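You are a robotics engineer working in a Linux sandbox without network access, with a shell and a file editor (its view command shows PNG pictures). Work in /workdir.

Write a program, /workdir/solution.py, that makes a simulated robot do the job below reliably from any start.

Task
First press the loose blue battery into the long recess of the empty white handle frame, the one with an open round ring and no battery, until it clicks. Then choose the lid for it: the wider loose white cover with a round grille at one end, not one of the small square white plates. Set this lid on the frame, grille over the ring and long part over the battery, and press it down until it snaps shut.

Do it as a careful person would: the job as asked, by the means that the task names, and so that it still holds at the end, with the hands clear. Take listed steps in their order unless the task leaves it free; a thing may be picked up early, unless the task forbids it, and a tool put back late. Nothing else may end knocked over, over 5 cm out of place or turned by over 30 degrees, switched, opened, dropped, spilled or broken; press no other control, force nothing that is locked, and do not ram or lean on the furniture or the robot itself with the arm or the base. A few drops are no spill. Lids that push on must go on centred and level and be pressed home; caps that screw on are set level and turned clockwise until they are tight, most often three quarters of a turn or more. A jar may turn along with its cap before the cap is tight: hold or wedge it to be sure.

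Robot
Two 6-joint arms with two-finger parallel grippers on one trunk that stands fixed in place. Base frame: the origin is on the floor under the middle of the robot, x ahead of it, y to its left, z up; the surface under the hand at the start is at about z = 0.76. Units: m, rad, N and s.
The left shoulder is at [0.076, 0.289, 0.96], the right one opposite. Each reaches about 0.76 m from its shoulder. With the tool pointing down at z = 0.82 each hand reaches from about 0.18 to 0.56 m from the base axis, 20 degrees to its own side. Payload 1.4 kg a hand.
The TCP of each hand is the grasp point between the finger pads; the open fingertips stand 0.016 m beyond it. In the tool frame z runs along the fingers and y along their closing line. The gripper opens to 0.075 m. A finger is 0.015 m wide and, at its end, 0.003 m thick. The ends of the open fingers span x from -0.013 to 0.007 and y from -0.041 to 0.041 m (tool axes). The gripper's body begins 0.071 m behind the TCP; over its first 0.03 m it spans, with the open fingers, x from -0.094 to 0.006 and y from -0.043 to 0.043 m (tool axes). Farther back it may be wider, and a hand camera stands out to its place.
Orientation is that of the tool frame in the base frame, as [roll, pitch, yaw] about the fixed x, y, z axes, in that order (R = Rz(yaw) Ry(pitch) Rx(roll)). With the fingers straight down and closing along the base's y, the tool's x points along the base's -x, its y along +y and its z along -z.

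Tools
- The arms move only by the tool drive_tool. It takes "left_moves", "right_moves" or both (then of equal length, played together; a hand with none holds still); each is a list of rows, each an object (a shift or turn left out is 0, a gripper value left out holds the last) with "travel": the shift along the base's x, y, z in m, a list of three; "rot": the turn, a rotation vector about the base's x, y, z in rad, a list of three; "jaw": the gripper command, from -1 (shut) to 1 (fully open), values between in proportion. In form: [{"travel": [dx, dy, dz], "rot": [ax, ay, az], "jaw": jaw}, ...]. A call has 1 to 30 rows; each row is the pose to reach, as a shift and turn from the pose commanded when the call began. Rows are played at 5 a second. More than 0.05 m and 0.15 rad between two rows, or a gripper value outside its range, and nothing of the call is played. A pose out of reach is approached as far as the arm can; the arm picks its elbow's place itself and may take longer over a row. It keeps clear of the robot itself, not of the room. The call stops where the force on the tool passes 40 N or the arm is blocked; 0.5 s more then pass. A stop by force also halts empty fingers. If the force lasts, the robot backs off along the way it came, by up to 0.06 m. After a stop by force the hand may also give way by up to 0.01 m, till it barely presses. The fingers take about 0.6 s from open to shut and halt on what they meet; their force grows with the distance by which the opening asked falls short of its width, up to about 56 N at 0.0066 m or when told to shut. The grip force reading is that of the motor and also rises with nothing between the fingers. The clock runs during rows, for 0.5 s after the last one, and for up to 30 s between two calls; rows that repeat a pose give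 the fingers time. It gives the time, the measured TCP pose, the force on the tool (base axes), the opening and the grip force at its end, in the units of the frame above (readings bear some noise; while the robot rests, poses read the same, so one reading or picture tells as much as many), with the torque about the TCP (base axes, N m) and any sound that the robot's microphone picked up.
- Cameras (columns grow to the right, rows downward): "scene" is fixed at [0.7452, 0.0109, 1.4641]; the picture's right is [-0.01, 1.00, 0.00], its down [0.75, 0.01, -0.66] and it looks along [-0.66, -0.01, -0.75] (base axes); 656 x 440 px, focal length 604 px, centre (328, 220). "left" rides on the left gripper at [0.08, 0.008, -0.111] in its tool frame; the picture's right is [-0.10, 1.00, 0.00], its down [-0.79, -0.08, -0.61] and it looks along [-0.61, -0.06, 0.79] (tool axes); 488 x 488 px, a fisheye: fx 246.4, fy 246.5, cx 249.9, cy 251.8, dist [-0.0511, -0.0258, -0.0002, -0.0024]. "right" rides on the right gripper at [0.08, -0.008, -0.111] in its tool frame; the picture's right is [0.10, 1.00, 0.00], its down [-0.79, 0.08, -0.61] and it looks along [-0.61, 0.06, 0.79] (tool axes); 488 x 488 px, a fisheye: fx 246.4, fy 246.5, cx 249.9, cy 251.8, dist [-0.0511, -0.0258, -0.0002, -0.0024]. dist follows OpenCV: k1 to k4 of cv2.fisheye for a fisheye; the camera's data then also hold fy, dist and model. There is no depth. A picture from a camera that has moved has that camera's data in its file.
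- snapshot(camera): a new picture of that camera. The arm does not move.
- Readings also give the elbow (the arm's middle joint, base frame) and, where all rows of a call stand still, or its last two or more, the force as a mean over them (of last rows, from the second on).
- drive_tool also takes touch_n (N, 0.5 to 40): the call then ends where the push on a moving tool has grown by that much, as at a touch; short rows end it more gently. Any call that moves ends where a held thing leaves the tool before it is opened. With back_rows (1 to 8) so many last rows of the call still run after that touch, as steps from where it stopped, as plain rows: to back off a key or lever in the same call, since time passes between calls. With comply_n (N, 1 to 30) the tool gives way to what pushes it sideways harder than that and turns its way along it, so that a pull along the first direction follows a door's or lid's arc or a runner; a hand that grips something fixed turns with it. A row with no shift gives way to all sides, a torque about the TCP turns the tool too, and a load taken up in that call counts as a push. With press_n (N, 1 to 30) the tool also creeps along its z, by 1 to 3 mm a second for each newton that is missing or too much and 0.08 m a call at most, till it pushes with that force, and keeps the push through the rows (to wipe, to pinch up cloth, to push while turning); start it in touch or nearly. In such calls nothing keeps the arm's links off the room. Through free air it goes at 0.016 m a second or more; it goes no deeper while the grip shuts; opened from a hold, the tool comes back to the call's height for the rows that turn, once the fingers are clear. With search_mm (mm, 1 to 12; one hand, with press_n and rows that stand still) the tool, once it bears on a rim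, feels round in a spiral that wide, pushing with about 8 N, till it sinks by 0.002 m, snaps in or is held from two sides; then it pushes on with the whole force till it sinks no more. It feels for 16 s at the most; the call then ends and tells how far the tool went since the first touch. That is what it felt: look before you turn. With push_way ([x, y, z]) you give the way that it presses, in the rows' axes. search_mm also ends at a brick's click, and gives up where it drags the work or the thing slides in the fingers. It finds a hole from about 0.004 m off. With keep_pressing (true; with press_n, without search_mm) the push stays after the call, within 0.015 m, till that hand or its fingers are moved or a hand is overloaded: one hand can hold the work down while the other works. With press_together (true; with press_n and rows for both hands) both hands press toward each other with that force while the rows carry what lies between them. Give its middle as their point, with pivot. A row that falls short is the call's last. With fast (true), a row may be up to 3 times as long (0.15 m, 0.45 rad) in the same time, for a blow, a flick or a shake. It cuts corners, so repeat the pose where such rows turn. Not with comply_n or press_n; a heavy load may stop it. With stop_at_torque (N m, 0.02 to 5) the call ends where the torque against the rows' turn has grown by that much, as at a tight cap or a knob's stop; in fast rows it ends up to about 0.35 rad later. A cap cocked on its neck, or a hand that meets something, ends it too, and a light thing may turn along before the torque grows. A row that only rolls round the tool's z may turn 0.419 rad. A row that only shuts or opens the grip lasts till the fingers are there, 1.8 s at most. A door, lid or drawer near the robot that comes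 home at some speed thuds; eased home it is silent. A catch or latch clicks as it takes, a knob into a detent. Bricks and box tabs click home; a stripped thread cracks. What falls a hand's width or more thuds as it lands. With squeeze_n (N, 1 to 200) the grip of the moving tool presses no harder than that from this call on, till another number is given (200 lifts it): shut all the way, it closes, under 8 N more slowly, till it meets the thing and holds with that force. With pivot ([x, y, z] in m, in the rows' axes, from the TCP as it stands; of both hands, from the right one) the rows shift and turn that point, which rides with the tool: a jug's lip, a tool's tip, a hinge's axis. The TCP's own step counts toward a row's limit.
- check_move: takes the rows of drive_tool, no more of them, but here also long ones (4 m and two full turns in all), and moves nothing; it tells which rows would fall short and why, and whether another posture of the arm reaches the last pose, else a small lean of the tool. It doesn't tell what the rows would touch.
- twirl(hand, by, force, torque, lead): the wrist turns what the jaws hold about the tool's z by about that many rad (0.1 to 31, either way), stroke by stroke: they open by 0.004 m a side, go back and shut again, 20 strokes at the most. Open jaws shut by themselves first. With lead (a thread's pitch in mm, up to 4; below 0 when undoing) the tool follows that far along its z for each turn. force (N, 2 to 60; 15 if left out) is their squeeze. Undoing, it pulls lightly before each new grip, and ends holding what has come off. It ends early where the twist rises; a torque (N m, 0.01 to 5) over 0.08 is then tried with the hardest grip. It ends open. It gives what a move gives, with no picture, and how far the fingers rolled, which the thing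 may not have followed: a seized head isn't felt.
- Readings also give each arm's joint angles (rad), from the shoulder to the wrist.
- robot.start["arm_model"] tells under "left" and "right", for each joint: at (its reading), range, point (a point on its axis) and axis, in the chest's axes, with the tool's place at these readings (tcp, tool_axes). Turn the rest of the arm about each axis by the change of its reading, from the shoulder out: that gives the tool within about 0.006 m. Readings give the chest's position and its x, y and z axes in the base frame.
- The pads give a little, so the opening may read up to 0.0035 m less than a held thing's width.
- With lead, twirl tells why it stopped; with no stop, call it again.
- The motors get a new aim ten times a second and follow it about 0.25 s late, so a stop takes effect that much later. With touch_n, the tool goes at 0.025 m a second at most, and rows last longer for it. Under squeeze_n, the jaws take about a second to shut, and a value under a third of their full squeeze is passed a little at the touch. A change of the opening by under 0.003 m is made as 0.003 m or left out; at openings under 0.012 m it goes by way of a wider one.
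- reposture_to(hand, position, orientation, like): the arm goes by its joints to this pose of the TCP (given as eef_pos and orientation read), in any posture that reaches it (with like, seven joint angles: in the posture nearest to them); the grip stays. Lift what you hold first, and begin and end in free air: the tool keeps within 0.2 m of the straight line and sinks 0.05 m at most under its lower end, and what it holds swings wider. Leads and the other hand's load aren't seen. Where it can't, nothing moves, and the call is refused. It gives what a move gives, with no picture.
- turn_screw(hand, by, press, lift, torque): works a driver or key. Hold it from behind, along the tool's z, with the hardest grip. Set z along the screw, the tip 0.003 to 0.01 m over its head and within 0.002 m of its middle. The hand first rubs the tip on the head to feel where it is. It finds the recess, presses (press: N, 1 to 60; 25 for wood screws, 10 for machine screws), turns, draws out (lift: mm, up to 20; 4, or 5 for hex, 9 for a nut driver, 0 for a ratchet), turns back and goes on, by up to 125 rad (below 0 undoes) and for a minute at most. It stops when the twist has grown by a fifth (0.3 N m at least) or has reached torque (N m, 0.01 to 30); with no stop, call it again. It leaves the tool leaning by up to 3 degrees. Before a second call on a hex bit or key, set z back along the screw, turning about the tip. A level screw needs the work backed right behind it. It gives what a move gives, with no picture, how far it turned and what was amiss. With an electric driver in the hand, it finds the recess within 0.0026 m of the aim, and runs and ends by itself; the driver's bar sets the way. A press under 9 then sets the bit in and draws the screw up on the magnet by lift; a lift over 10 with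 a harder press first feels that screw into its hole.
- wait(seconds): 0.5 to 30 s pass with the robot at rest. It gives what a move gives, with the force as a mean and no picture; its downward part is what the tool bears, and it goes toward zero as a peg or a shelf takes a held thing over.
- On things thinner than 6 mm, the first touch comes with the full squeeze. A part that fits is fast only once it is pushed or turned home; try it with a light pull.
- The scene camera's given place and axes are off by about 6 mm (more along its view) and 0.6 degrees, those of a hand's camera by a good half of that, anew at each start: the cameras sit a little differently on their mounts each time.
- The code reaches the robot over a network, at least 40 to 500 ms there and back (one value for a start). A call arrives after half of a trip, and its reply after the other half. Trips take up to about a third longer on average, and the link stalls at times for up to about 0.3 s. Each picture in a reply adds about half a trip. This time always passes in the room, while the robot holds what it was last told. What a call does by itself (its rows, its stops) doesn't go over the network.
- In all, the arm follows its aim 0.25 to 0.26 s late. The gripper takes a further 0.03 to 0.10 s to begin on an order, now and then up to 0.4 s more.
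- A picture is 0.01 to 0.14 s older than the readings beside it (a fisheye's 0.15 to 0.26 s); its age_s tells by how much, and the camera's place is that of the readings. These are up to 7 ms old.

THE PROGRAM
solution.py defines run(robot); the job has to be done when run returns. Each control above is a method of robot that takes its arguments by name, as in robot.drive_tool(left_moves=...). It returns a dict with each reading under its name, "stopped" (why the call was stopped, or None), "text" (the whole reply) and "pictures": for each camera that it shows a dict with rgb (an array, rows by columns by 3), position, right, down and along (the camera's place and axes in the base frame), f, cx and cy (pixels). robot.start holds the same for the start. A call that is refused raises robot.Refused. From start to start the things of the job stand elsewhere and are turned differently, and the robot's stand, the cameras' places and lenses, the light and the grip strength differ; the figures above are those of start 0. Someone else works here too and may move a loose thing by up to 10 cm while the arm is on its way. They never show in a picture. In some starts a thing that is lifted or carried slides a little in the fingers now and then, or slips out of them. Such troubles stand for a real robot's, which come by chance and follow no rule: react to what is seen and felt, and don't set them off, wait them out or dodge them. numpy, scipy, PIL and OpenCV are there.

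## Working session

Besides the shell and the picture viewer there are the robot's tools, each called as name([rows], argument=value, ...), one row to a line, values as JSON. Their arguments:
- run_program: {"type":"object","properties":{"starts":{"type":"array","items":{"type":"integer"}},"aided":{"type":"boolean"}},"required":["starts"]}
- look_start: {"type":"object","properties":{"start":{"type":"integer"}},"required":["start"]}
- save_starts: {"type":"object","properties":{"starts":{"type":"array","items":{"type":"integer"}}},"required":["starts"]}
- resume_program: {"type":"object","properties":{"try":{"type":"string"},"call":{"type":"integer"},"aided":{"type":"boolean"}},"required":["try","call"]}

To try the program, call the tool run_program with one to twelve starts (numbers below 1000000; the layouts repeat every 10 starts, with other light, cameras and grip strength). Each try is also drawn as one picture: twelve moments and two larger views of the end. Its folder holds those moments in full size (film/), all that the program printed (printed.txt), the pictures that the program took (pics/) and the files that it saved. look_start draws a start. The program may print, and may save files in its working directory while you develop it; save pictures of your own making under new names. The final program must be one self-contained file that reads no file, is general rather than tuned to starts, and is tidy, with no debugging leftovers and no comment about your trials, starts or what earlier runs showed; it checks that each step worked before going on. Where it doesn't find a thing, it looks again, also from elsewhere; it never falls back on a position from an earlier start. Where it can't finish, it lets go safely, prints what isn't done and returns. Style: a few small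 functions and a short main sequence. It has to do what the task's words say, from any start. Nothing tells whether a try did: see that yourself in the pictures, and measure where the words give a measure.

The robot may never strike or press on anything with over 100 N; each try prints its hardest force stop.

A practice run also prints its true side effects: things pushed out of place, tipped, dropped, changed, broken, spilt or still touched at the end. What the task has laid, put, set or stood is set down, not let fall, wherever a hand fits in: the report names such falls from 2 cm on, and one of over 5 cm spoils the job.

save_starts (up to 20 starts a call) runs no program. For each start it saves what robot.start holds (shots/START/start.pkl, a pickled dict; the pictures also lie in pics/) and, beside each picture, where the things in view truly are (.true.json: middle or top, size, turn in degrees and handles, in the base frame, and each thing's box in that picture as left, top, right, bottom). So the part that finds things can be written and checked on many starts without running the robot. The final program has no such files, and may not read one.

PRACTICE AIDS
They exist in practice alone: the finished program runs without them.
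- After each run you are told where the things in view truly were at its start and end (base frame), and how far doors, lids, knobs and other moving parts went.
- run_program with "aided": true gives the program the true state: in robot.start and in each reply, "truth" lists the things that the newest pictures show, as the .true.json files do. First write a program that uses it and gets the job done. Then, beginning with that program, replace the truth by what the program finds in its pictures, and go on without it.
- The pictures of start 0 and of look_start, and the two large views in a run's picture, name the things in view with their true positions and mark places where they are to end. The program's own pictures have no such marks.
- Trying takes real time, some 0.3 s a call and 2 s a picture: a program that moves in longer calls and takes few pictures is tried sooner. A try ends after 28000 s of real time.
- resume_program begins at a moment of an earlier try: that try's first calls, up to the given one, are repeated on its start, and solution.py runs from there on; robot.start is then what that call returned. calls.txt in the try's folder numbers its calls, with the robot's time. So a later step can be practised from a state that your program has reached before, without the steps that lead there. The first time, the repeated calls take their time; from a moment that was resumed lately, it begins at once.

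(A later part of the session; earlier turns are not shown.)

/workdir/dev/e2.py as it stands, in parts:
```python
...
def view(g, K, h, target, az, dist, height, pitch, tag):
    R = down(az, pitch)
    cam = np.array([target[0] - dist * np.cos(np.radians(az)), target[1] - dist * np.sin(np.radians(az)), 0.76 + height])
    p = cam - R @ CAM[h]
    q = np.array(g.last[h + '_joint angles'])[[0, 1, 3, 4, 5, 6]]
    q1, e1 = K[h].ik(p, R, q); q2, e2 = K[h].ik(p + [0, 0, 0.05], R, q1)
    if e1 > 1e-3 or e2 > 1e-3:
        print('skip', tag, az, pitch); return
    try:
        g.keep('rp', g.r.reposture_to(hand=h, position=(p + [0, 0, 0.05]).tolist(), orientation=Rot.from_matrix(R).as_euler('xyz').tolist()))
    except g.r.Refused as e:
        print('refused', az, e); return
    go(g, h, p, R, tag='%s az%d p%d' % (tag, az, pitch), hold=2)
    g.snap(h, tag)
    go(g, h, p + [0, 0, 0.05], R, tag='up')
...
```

View /workdir/pics/m0.png

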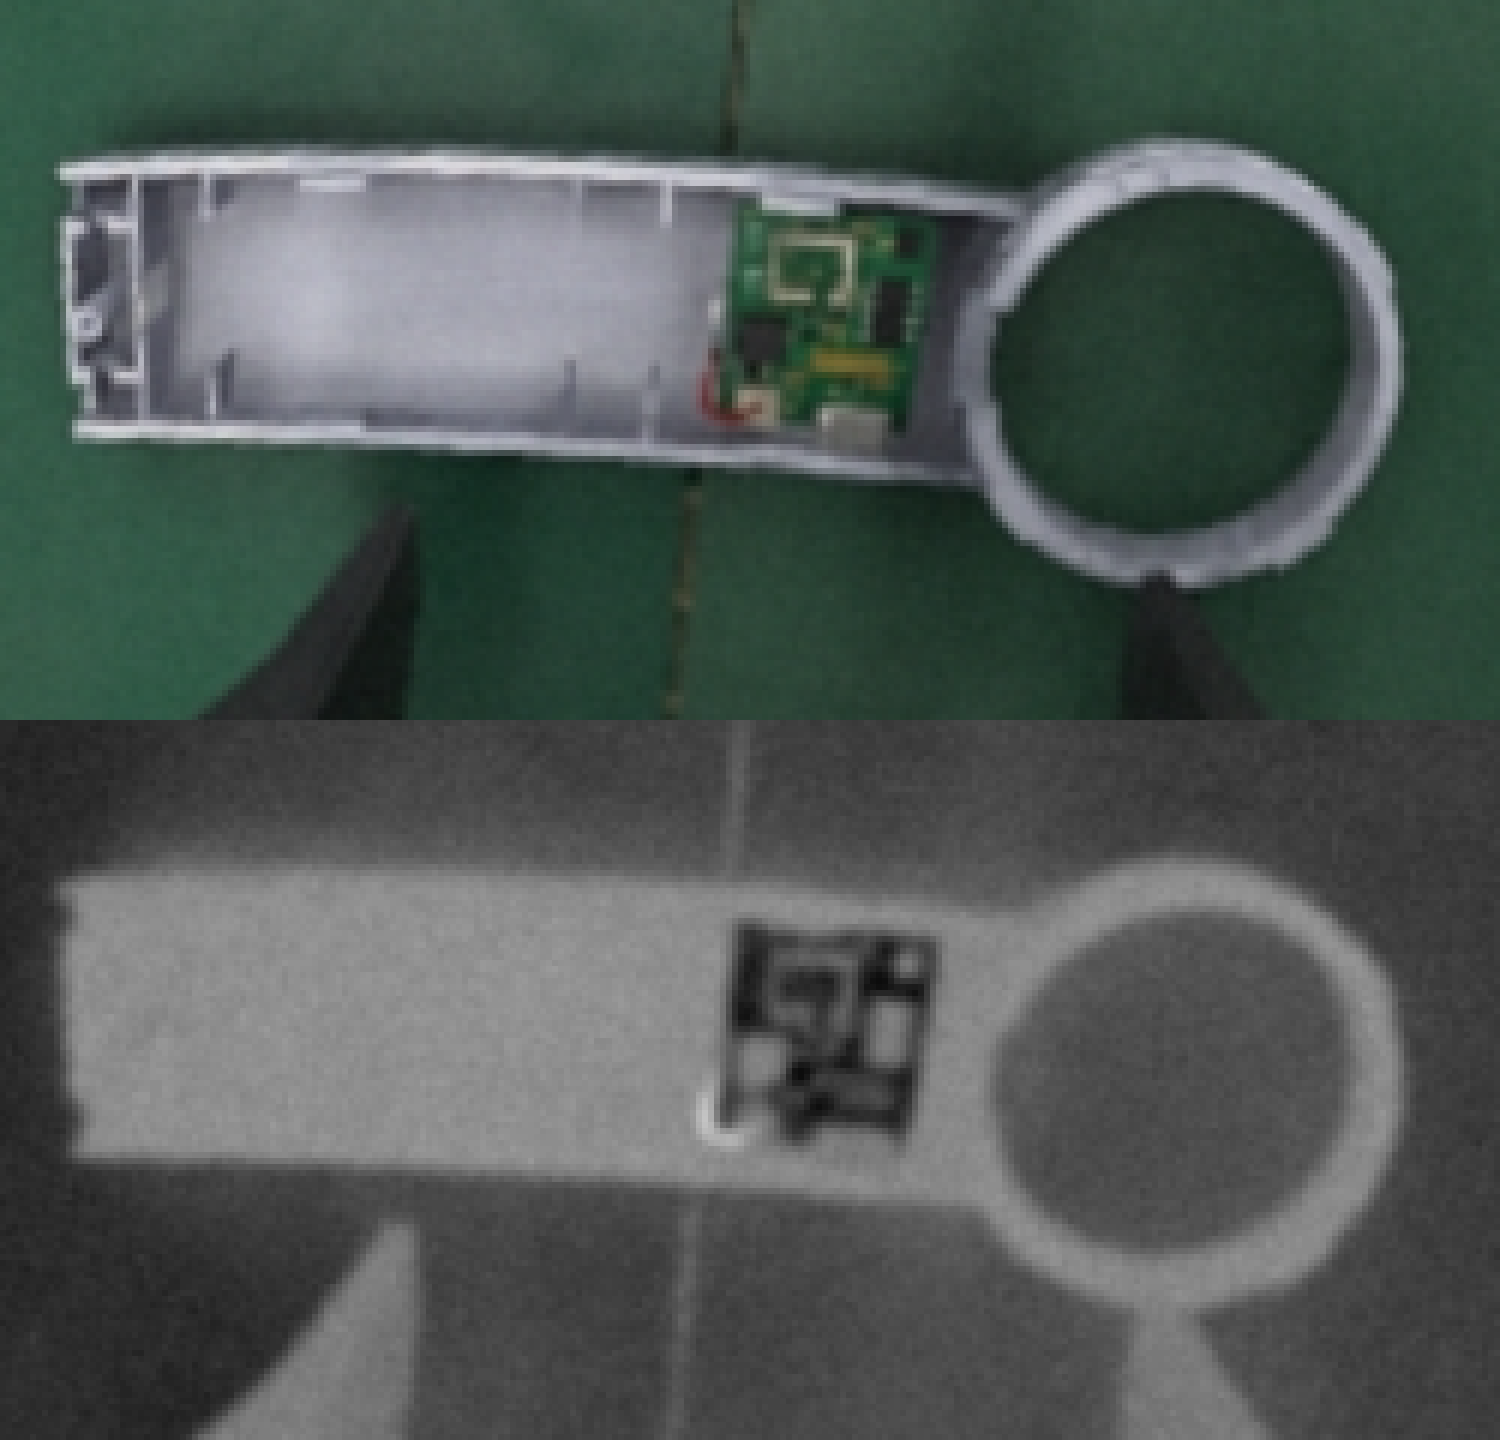

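```bash
cd /workdir; cat > dev/vis.py <<'EOF'
import numpy as np, cv2
from scipy.spatial.transform import Rotation as Rot
from scipy.ndimage import map_coordinates

def pose(R=np.eye(3), p=(0, 0, 0)):
    T = np.eye(4); T[:3, :3] = R; T[:3, 3] = p
    return T
def turn(w): return cv2.Rodrigues(np.array(w, float))[0]
def rotvec(R): return Rot.from_matrix(R).as_rotvec()
def apply(T, P): return P @ T[:3, :3].T + T[:3, 3]
def unit(v): return v / (np.linalg.norm(v, axis=-1, keepdims=True) + 1e-12)
inv = np.linalg.inv

class View:
    def __init__(s, pic):
        s.rgb = pic['rgb'].astype(np.float32)
        s.T = pose(Rot.from_matrix(np.array([pic['right'], pic['down'], pic['along']]).T).as_matrix(), pic['position'])
        s.f = np.array([pic['f'], pic.get('fy', pic['f'])]); s.c = np.array([pic['cx'], pic['cy']])
        s.k = pic.get('dist') if pic.get('model') == 'fisheye' else None
        r, g, b = cv2.split(s.rgb)
        s.green = g - (r + b) / 2; s.light = (r + g + b) / 3
        s.lit = cv2.erode((cv2.blur(s.light, (5, 5)) > 12).astype(np.uint8), np.ones((7, 7), np.uint8))
    def project(s, P):
        r = np.hypot(P[..., 0], P[..., 1]) + 1e-12
        if s.k is None:
            d = r / np.maximum(P[..., 2], 1e-3)
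        else:
            a = np.minimum(np.arctan2(r, P[..., 2]), 1.35)
            d = a * (1 + np.polyval([*s.k[::-1], 0], a * a))
        return P[..., :2] * (d / r)[..., None] * s.f + s.c
    def rays(s, uv):
        m = (np.array(uv, float) - s.c) / s.f
        d = np.linalg.norm(m, axis=-1) + 1e-12
        if s.k is None: a = np.arctan(d)
        else:
            a = d.copy()
            for _ in range(20): a = d / (1 + np.polyval([*s.k[::-1], 0], a * a))
        return np.concatenate([m * (np.sin(a) / d)[..., None], np.cos(a)[..., None]], -1)

def sample(img, uv):
    return map_coordinates(img, [uv[..., 1], uv[..., 0]], order=1)

def densify(pts, step=2.5):
    pts = np.array(pts, float); out = []
    for a, b in zip(pts, np.roll(pts, -1, 0)):
        n = max(1, int(np.ceil(np.linalg.norm(b - a) / step)))
        out += [a + (b - a) * i / n for i in range(n)]
    return np.array(out)
def revolve(profile, n=60):
    r, z = profile.T; a = np.linspace(0, 2 * np.pi, n + 1)[:, None]
    return np.stack([r * np.cos(a), r * np.sin(a), z + 0 * a], -1)
def extrude(profile, x0, x1, n=40):
    g = np.array([np.c_[np.full(len(profile), x), profile] for x in np.linspace(x0, x1, n + 1)])
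    cap = lambda ring: np.broadcast_to(ring.mean(0), ring.shape)[None]
    return np.concatenate([cap(g[0]), g, cap(g[-1])])

class Shape:
    def __init__(s, *grids):
        quads, mids, tans, pairs, n0 = [], [], [], [], 0
        for g in grids:
            g = g / 1000
            h = np.roll(g, -1, 1)
            q = np.stack([g[:-1], g[1:], h[1:], h[:-1]], 2)
            idx = n0 + np.arange(q.shape[0] * q.shape[1]).reshape(q.shape[:2]); n0 += idx.size
            nrm = np.cross(q[:, :, 2] - q[:, :, 0], q[:, :, 3] - q[:, :, 1])
            if (nrm * q.mean(2)).sum() < 0: q = q[:, :, ::-1]
            quads.append(q.reshape(-1, 4, 3))
            for a, b, i, j in ((g[:-1], g[1:], idx, np.roll(idx, 1, 1)), (g[1:-1], h[1:-1], idx[:-1], idx[1:])):
                mids.append(((a + b) / 2).reshape(-1, 3)); tans.append((b - a).reshape(-1, 3)); pairs.append(np.c_[i.ravel(), j.ravel()])
        s.quads, s.mid, s.tan, s.pair = map(np.concatenate, (quads, mids, tans, pairs))
        s.normal = unit(np.cross(s.quads[:, 2] - s.quads[:, 0], s.quads[:, 3] - s.quads[:, 1]))
        s.centre = s.quads.mean(1)
    def facing(s, T):
        return ((inv(T)[:3, 3] - s.centre) * s.normal).sum(1) > 0
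    def mask(s, view, T, k=2):
        m = np.zeros((view.rgb.shape[0] * k, view.rgb.shape[1] * k), np.uint8)
        for q in np.round(view.project(apply(T, s.quads[s.facing(T)])) * k * 16).astype(np.int32):
            cv2.fillConvexPoly(m, q, 1, shift=4)
        return m
    def outline(s, view, T):
        f = s.facing(T)
        e = np.flatnonzero(f[s.pair[:, 0]] != f[s.pair[:, 1]])
        P = s.mid[e]; uv = view.project(apply(T, P))
        t = view.project(apply(T, P + s.tan[e])) - uv
        ln = np.linalg.norm(t, axis=1)
        n = unit(t[:, ::-1] * [1, -1])
        out = view.project(apply(T, P + 1e-3 * s.normal[s.pair[e]].sum(1))) - uv
        n *= np.sign((n * out).sum(1))[:, None]
        m = s.mask(view, T)
        ok = (sample(m, 2 * (uv + 1.2 * n)) == 0) & (sample(m, 2 * (uv + 3.5 * n)) == 0) & (ln > 0.5)
        return e[ok], uv[ok], n[ok], np.minimum(ln[ok], 5) / 5

def find_edges(view, uv, n, reach, dark=45):
    t = np.arange(-reach - 3, reach + 3.01, 0.5)
    xy = uv[:, None] + t[None, :, None] * n[:, None]
    g, li, lit = sample(view.green, xy), sample(view.light, xy), sample(view.lit, xy)
    k = np.arange(6, len(t) - 6)
    inner = sum(g[:, k - j] for j in (3, 4, 5)) / 3; outer = sum(g[:, k + j] for j in (3, 4, 5, 6)) / 4
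    score = (sum(g[:, k + j] - g[:, k - j] for j in (1, 2, 3, 4))) / 4
    good = (outer - inner > 9) & (inner < 0.45 * outer) & (li[:, k - 4] > dark) & (lit[:, k - 4] > 0) & (lit[:, k + 6] > 0)
    score = np.where(good, score * (1 - 0.3 * np.abs(t[k]) / reach), 0)
    best = score.argmax(1); i = np.arange(len(uv))
    lo, hi = inner[i, best], outer[i, best]
    win = g[i[:, None], k[best][:, None] + np.arange(-3, 4)]
    frac = (win - lo[:, None]) / np.maximum(hi - lo, 1)[:, None]
    off = t[k[best]] + 0.5 * (3.5 - frac.sum(1))
    return off, score[i, best] > 0

def jac(view, T, P, n, c):
    Pc = apply(T, P); uv = view.project(Pc)
    G = np.stack([((view.project(Pc + 1e-5 * d) - uv) * n).sum(1) / 1e-5 for d in np.eye(3)], 1)
    return np.c_[np.cross(Pc - c, G), G], uv
def bump(T, x, c):
    R = turn(x[:3]); return pose(R, c + x[3:] - R @ c) @ T

def fit(view, shape, T0, reaches=(12, 8, 5, 3, 2, 2), sig=(0.05, 0.02), hide=None):
    T = T0.copy()
    for reach in reaches:
        e, uv, n, wl = shape.outline(view, T)
        off, ok = find_edges(view, uv, n, reach)
        seen = sample(view.lit, uv) > 0
        if hide is not None: seen &= sample(hide, uv) == 0
        ok &= seen
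        P, goal, nn, w0 = shape.mid[e][ok], (uv + off[:, None] * n)[ok], n[ok], wl[ok]
        if len(P) < 10: return T, dict(n=0, share=0, rms=9)
        c0 = shape.mid.mean(0)
        for it in range(4):
            c = apply(T, c0)
            J, at = jac(view, T, P, nn, c)
            r = ((goal - at) * nn).sum(1)
            w = w0 / (1 + (r / (0.2 * reach)) ** 2) / (0.25 * reach) ** 2
            W = np.repeat(1 / np.array(sig) ** 2, 3)
            back = np.r_[rotvec(T0[:3, :3] @ T[:3, :3].T), apply(T0, c0) - c]
            H = J.T @ (J * w[:, None]) + np.diag(W)
            T = bump(T, np.linalg.solve(H, J.T @ (w * r) + W * back), c)
    good = np.abs(r) < 1
    return T, dict(n=int(good.sum()), share=w0[good].sum() / wl[seen].sum(), rms=float(np.sqrt(np.mean(r[good] ** 2))) if good.any() else 9, e=e[ok], goal=goal, nn=nn, w=w0, r=r, H=H)

def coarse(view, shape, T, span=45):
    white = ((view.green < 0.05 * view.light) & (view.light > 45)).astype(np.float32) - (view.green > 0.12 * view.light)
    white *= view.lit
    m = shape.mask(view, T, 1).astype(np.float32) * view.lit
    ring = cv2.dilate(m, np.ones((13, 13))) - m
    k = m / m.sum() - ring / ring.sum()
    sc = cv2.matchTemplate(cv2.copyMakeBorder(white, span, span, span, span, 0), k.astype(np.float32), cv2.TM_CCORR)
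    d = np.array(np.unravel_index(sc.argmax(), sc.shape))[::-1] - span
    c = np.argwhere(m).mean(0)[::-1]
    a, b = view.rays(np.array([c, c + d]))
    return pose(turn(np.cross(a, b))) @ T

def draw(view, items, box=None, k=3):
    im = cv2.resize(view.rgb[..., ::-1].astype(np.uint8), None, fx=k, fy=k, interpolation=cv2.INTER_CUBIC)
    allp = []
    for (shape, T), col in zip(items, [(0, 0, 255), (0, 255, 255), (255, 0, 255)]):
        e, uv, n, _ = shape.outline(view, T); allp.append(uv)
        for p in uv: cv2.circle(im, tuple(np.round(((p + 0.5) * k - 0.5) * 16).astype(int)), 16, col, -1, cv2.LINE_AA, 4)
    if box:
        allp = np.concatenate(allp); c = ((allp.max(0) + allp.min(0)) / 2 * k)
        im = cv2.getRectSubPix(im, box, (float(c[0]), float(c[1])))
    return im
def montage(ims, cols, path):
    ims = list(ims)
    while len(ims) % cols: ims.append(ims[0] * 0)
    cv2.imwrite(path, np.vstack([np.hstack(ims[i:i + cols]) for i in range(0, len(ims), cols)]))
EOF
cat > dev/models.py <<'EOF'
FP = dict(Ri=22., Ro=26., Ro2=26., z0=10., z1=18., zm=14., w=17., h=13., r=8., rz=8., xt=-130., xh=-23.)
def frame_shape(p):
    ring = np.array([(p['Ri'], p['z0']), (p['Ro'], p['z0']), (p['Ro'], (p['z0'] + p['z1']) / 2), (p['Ro2'], p['z1']), (p['Ri'], p['z1']), (p['Ri'], (p['z0'] + p['z1']) / 2)])
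    a = np.linspace(0, np.pi / 2, 6)
    side = [(p['w'] - p['r'] + p['r'] * np.sin(t), p['rz'] * (1 - np.cos(t))) for t in a] + [(p['w'], p['h'])]
    top = [(y * p['w'], p['h']) for y in np.linspace(1, -1, 13)[1:-1]]
    bot = [(y * (p['w'] - p['r']), 0) for y in np.linspace(-1, 1, 7)[1:-1]]
    prof = np.array(side + top + [(-y, z) for y, z in side[::-1]] + bot)
    return Shape(revolve(ring), extrude(prof, p['xt'], p['xh']))
LP = dict(R0=29., R1=29., R2=28., H=35., c=1., w=17., z0=0., z1=10., r=8., rz=8., xt=-128., xe=-131., we=11., ze0=7., ze1=10.)
def lid_shape(p):
    side = [(p['R0'] + (p['R1'] - p['R0']) * t, (p['H'] - p['c']) * t) for t in np.linspace(0, 1, 13)]
    drum = np.array([(0.1, 0)] + side + [(p['R2'], p['H']), (0.1, p['H'])])
    a = np.linspace(0, np.pi / 2, 6)
    side = [(p['w'] - p['r'] + p['r'] * np.sin(t), p['z1'] - p['rz'] * (1 - np.cos(t))) for t in a] + [(p['w'], p['z0'])]
    bot = [(y * p['w'], p['z0']) for y in np.linspace(1, -1, 13)[1:-1]]
    top = [(y * (p['w'] - p['r']), p['z1']) for y in np.linspace(-1, 1, 7)[1:-1]]
    prof = np.array(side + bot + [(-y, z) for y, z in side[::-1]] + top)
    tab = np.array([(y * p['we'], p['ze1']) for y in np.linspace(-1, 1, 9)] + [(y * p['we'], p['ze0']) for y in np.linspace(1, -1, 9)])
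    return Shape(revolve(drum), extrude(prof, p['xt'], -22.), extrude(tab, p['xe'], -125., 2))
def frame_truth(t):
    R = turn([0, 0, np.radians(t['yaw'] + 90)])
    return pose(R, np.array([*t['centre'][:2], 0.76]) + R @ [0.0515, 0, 0])
def lid_truth(t):
    R = turn([0, 0, np.radians(t['yaw'] + 90)]) @ turn([0, -np.radians(t['tilt']), 0])
    return pose(R, np.array(t['centre']) - R @ [-0.051, 0, 0.011])
def bundle(views, Ts, make, p, free, rounds=5, prior=3.0):
    p = dict(p); p0 = dict(p)
    for rd in range(rounds):
        sh = make(p); D = []
        for k in free:
            q = dict(p); q[k] += 0.01; D.append((make(q).mid - sh.mid) / 0.01)
        A = np.eye(len(free)) / prior ** 2; b = np.array([p0[k] - p[k] for k in free]) / prior ** 2; infos = []
        for i, v in enumerate(views):
            Ts[i], info = fit(v, sh, Ts[i], (5, 3, 3) if rd < 3 else (2, 2)); infos.append(info)
            if info['share'] < 0.3: continue
            P = sh.mid[info['e']]; J, at = jac(v, Ts[i], P, info['nn'], np.zeros(3))
            r = ((info['goal'] - at) * info['nn']).sum(1); w = info['w'] / (1 + (r / (1.0 if rd < 3 else 0.4)) ** 2) / 0.25
            K = np.stack([(J[:, 3:] * (d[info['e']] @ Ts[i][:3, :3].T)).sum(1) for d in D], 1)
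            M = np.linalg.solve(J.T @ (J * w[:, None]) + 1e-3 * np.eye(6), J.T @ (np.c_[K, r] * w[:, None]))
            Z = np.c_[K, r] - J @ M
            A += Z[:, :-1].T @ (Z[:, :-1] * w[:, None]); b += Z[:, :-1].T @ (w * Z[:, -1])
        x = np.linalg.solve(A, b)
        for k, d in zip(free, x): p[k] += d
        print(rd, 'share %.2f rms %.3f' % (np.mean([i['share'] for i in infos]), np.median([i['rms'] for i in infos])))
    print({k: '%.2f+-%.2f' % (p[k], s) for k, s in zip(free, np.sqrt(np.diag(inv(A))))})
    print([('%.2f' % i['share'], '%.2f' % i['rms']) for i in infos])
    return p, Ts
EOF
cat > dev/t3.py <<'EOF'
import pickle
exec(open('dev/vis.py').read()); exec(open('dev/models.py').read())
tr=lambda o,n:[t for t in o['truth'] if t['name']==n][0]
views,Ts,W=[],[],[]
sh=frame_shape(FP)
for run in ('003_start3','004_start8'):
    L=pickle.load(open(f'runs/{run}/log.pkl','rb'))
    F=frame_truth(tr(L[0][1],'handle frame'))
    for j,(t,o,c) in enumerate([x for x in L if x[0]=='frame' and x[1]['pictures']]):
        if run.startswith('004') and j in (1,3,5,7,9): continue
        v=View(o['pictures']['right']); T=coarse(v,sh,inv(v.T)@F); T,info=fit(v,sh,T,(12,12,8,8,5,5,3))
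        views.append(v); Ts.append(T); W.append(F)
p,Ts=bundle(views,Ts,frame_shape,FP,['Ri','Ro','Ro2','z0','z1','w','h','r','rz'],8)
sh=frame_shape(p)
for v,T,F in zip(views,Ts,W):
    C=F@inv(T); print('dp',((C[:3,3]-v.T[:3,3])*1000).round(1),'dr',np.degrees(rotvec(C[:3,:3]@v.T[:3,:3].T)).round(1), 'tcp',((apply(C,np.array([0,0,.137]))-apply(v.T,np.array([0,0,.137])))*1000).round(1))
montage([draw(v,[(sh,T)],(980,480)) for v,T in [list(zip(views,Ts))[i] for i in (5,6,9,10,11,12,13,14)]],2,'pics/m0.png')
pickle.dump((p,Ts),open('dev/frame_fit.pkl','wb'))
EOF
python3 dev/t3.py
```

```text
0 share 0.82 rms 0.342
1 share 0.85 rms 0.273
2 share 0.85 rms 0.253
3 share 0.86 rms 0.231
4 share 0.86 rms 0.240
5 share 0.87 rms 0.237
6 share 0.86 rms 0.223
7 share 0.86 rms 0.231
{'Ri': '22.83+-0.05', 'Ro': '27.40+-0.06', 'Ro2': '26.83+-0.06', 'z0': '9.51+-1.07', 'z1': '17.45+-1.07', 'w': '17.52+-0.04', 'h': '13.60+-1.06', 'r': '8.16+-1.99', 'rz': '11.53+-1.42'}
[('0.98', '0.23'), ('0.97', '0.22'), ('0.98', '0.26'), ('0.88', '0.25'), ('0.97', '0.20'), ('0.93', '0.22'), ('0.98', '0.25'), ('0.94', '0.25'), ('0.92', '0.25'), ('0.98', '0.22'), ('0.67', '0.32'), ('0.68', '0.23'), ('0.69', '0.23'), ('0.71', '0.17'), ('0.69', '0.18')]
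dp [ 6.7 -6.5 -4.7] dr [-5.1  4.   1.3] tcp [ -0.7 -13.8 -11.8]
dp [ 9.3 -3.1  2.3] dr [-4.2  2.4  1.5] tcp [ 4.6 -9.3 -1.3]
dp [ 7.4 -5.4  3.4] dr [-3.8  2.2  1.5] tcp [  3.1 -10.7  -0.1]
dp [ 6.4 -7.5  1.7] dr [-2.9  1.4  1.3] tcp [  3.5 -11.3  -0.6]
dp [ -1.7 -10.4  -7.5] dr [-4.6  4.4  1.5] tcp [-10.3 -17.1 -14.3]
dp [ 9.7 -6.   6. ] dr [-3.7  1.7  1.3] tcp [  5.1 -12.2   0.6]
dp [ 8.3 -7.9  4.6] dr [-2.7  0.5  0.9] tcp [  6.2 -13.3   0.8]
dp [12.9 -3.8  7.1] dr [-3.9  1.2  1.5] tcp [  8.6 -11.7   2. ]
dp [10.7 -1.5  5.1] dr [-3.7  1.9  1.7] tcp [ 4.7 -8.9  0.1]
dp [10.3 -4.   2. ] dr [-3.5  0.8  1.2] tcp [  7.9 -12.1   0.4]
dp [-15.   -0.3   0.8] dr [-0.5 -1.5  2.2] tcp [-16.7   5.1   4. ]
dp [-8.2 -3.9  3.6] dr [-0.2 -3.6  1.9] tcp [-13.9  -0.3  10. ]
dp [-3.8 -2.   4.8] dr [ 0.9 -5.2  2.3] tcp [-13.1  -0.6  11.3]
dp [0.9 2.9 4.8] dr [ 2.4 -5.9  2.1] tcp [-8.9  0.3  8.8]
dp [4.  8.1 2.6] dr [ 3.8 -5.7  1.4] tcp [-3.   3.3  2. ]
```

View /workdir/pics/m0.png

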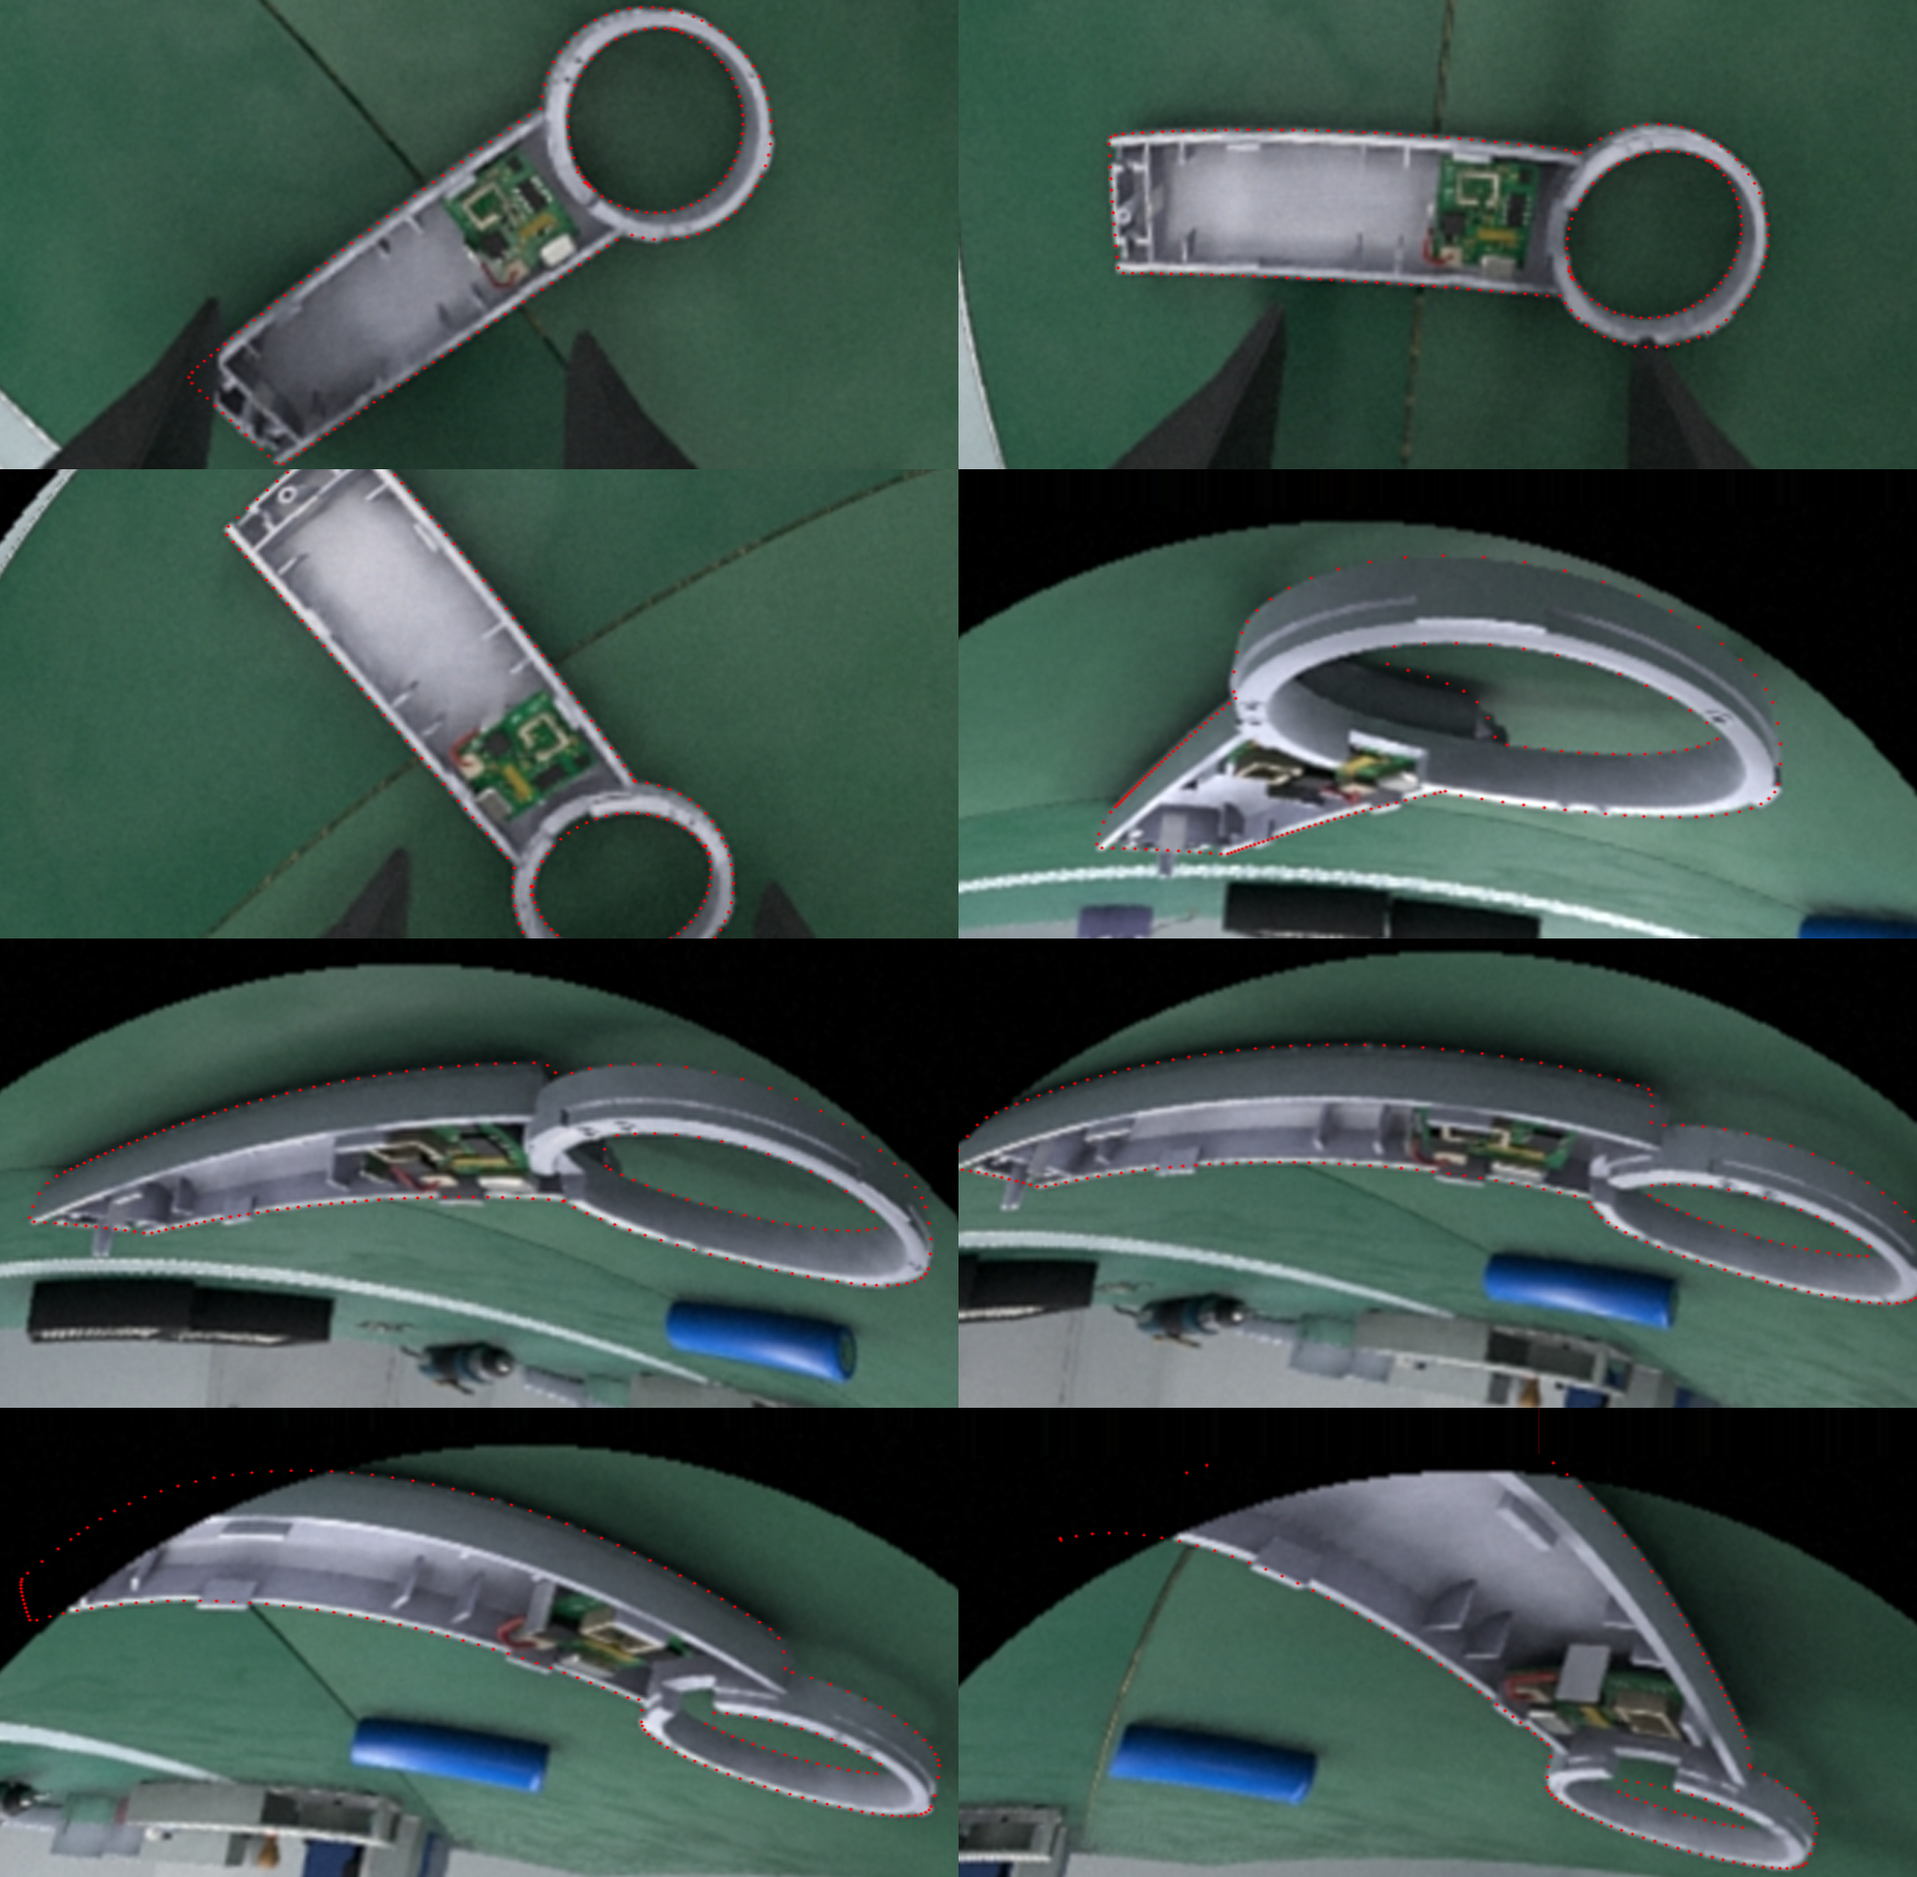

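```bash
cd /workdir; cat > dev/t4.py <<'EOF'
import pickle
exec(open('dev/vis.py').read()); exec(open('dev/models.py').read())
tr=lambda o,n:[t for t in o['truth'] if t['name']==n][0]
p,Ts=pickle.load(open('dev/frame_fit.pkl','rb'))
views=[]
for run in ('003_start3','004_start8'):
    L=pickle.load(open(f'runs/{run}/log.pkl','rb'))
    for j,(t,o,c) in enumerate([x for x in L if x[0]=='frame' and x[1]['pictures']]):
        if run.startswith('004') and j in (1,3,5,7,9): continue
        views.append(View(o['pictures']['right']))
def ortho(vs,Ts,fn,xs,ys,k=11):
    X,Y=np.meshgrid(np.arange(xs[0],xs[1],1/k),np.arange(ys[1],ys[0],-1/k)); P=fn(X,Y)/1000
    ims=[cv2.remap(v.rgb,v.project(apply(T,P)).astype(np.float32),None,cv2.INTER_CUBIC) for v,T in zip(vs,Ts)]
    im=np.clip(np.median(ims,0),0,255).astype(np.uint8)[...,::-1].copy()
    for x in range(int(np.ceil(xs[0]/10))*10,xs[1],10):
        u=int((x-xs[0])*k); im[::4,u]=(0,255,255); cv2.putText(im,str(x),(u+2,14),0,0.5,(0,255,255))
    for y in range(int(np.ceil(ys[0]/10))*10,ys[1],10):
        w=min(int((ys[1]-y)*k),len(im)-1); im[w,::4]=(0,255,255); cv2.putText(im,str(y),(2,w-2),0,0.5,(0,255,255))
    return im
if __name__=='__main__':
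    sel=[2,3,4,5,6,9]
    a=ortho([views[i] for i in sel],[Ts[i] for i in sel],lambda X,Y:np.stack([X,Y,0*X+np.where(X>-27,17.45,13.6)],-1),(-138,32),(-31,31))
    b=ortho([views[12]],[Ts[12]],lambda X,Y:np.stack([X,0*X,Y],-1),(-138,32),(-5,29))
    cv2.imwrite('pics/m0.png',np.vstack([a,b]))
EOF
python3 dev/t4.py
cat > dev/t5.py <<'EOF'
import pickle
exec(open('dev/vis.py').read()); exec(open('dev/models.py').read())
tr=lambda o,n:[t for t in o['truth'] if t['name']==n][0]
views,Ts,W=[],[],[]
sh=lid_shape(LP)
L=pickle.load(open('runs/004_start8/log.pkl','rb'))
F=lid_truth(tr(L[0][1],'rear shell'))
for j,(t,o,c) in enumerate([x for x in L if x[0]=='lid' and x[1]['pictures']]):
    if j>5: continue
    v=View(o['pictures']['right']); T=coarse(v,sh,inv(v.T)@F); T,info=fit(v,sh,T,(12,12,8,8,5,5,3))
    views.append(v); Ts.append(T); W.append(F)
import json
for i in range(20):
    S=pickle.load(open(f'shots/{i}/start.pkl','rb')); F=lid_truth(tr({'truth':json.load(open(f'shots/{i}/pics/000_scene.true.json'))['things']},'rear shell'))
    for c in ('scene','left','right'):
        v=View(S['pictures'][c]); T=coarse(v,sh,inv(v.T)@F,30); T,info=fit(v,sh,T,(8,8,5,5,3))
        if info['share']>0.7: views.append(v); Ts.append(T); W.append(F)
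print(len(views))
p,Ts=bundle(views,Ts,lid_shape,LP,['R0','R1','R2','H','w','z0','z1','r','rz','xt','we','ze0','ze1'],8)
sh=lid_shape(p)
montage([draw(v,[(sh,T)],(650,600),3 if i<6 else 5) for i,(v,T) in enumerate(zip(views,Ts)) if i in (0,2,4,6,7,9)],3,'pics/m1.png')
pickle.dump((p,Ts),open('dev/lid_fit.pkl','wb'))
EOF
python3 dev/t5.py | cut -c1-600
```

```text
63
0 share 0.92 rms 0.370
1 share 0.94 rms 0.230
2 share 0.95 rms 0.216
3 share 0.95 rms 0.194
4 share 0.95 rms 0.192
5 share 0.96 rms 0.191
6 share 0.95 rms 0.191
7 share 0.95 rms 0.191
{'R0': '29.67+-0.12', 'R1': '30.49+-0.10', 'R2': '29.06+-0.49', 'H': '35.33+-0.25', 'w': '18.04+-0.07', 'z0': '-1.12+-0.27', 'z1': '18.14+-0.42', 'r': '18.26+-0.98', 'rz': '14.94+-0.47', 'xt': '-126.94+-0.32', 'we': '10.77+-0.15', 'ze0': '9.91+-1.43', 'ze1': '14.07+-0.48'}
[('0.99', '0.13'), ('0.93', '0.11'), ('0.96', '0.12'), ('0.96', '0.18'), ('0.99', '0.14'), ('1.00', '0.16'), ('0.95', '0.23'), ('0.94', '0.21'), ('0.92', '0.17'), ('1.00', '0.20'), ('0.99', '0.19'), ('0.98', '0.19'), ('0.91', '0.25'), ('0.98', '0.14'), ('0.99', '0.25'), ('1.00', '0.11'), ('0.94', '0.17'), ('0.99', '0.18'), ('0.97', '0.24'), ('0.97', '0.20'), ('0.93', '0.14'), ('0.98', '0.17'), ('0.97', '0.21'), ('1.00', '0.12'), ('0.97', '0.20'), ('1.00', '0.15'), ('0.96', '0.21'), ('0.99', '0.17'), ('0.90', '0.12'), ('1.00', '0.20'), ('0.98', '0.18'), ('0.99', '0.25'), ('0.96', '0.16'), ('0.8
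```

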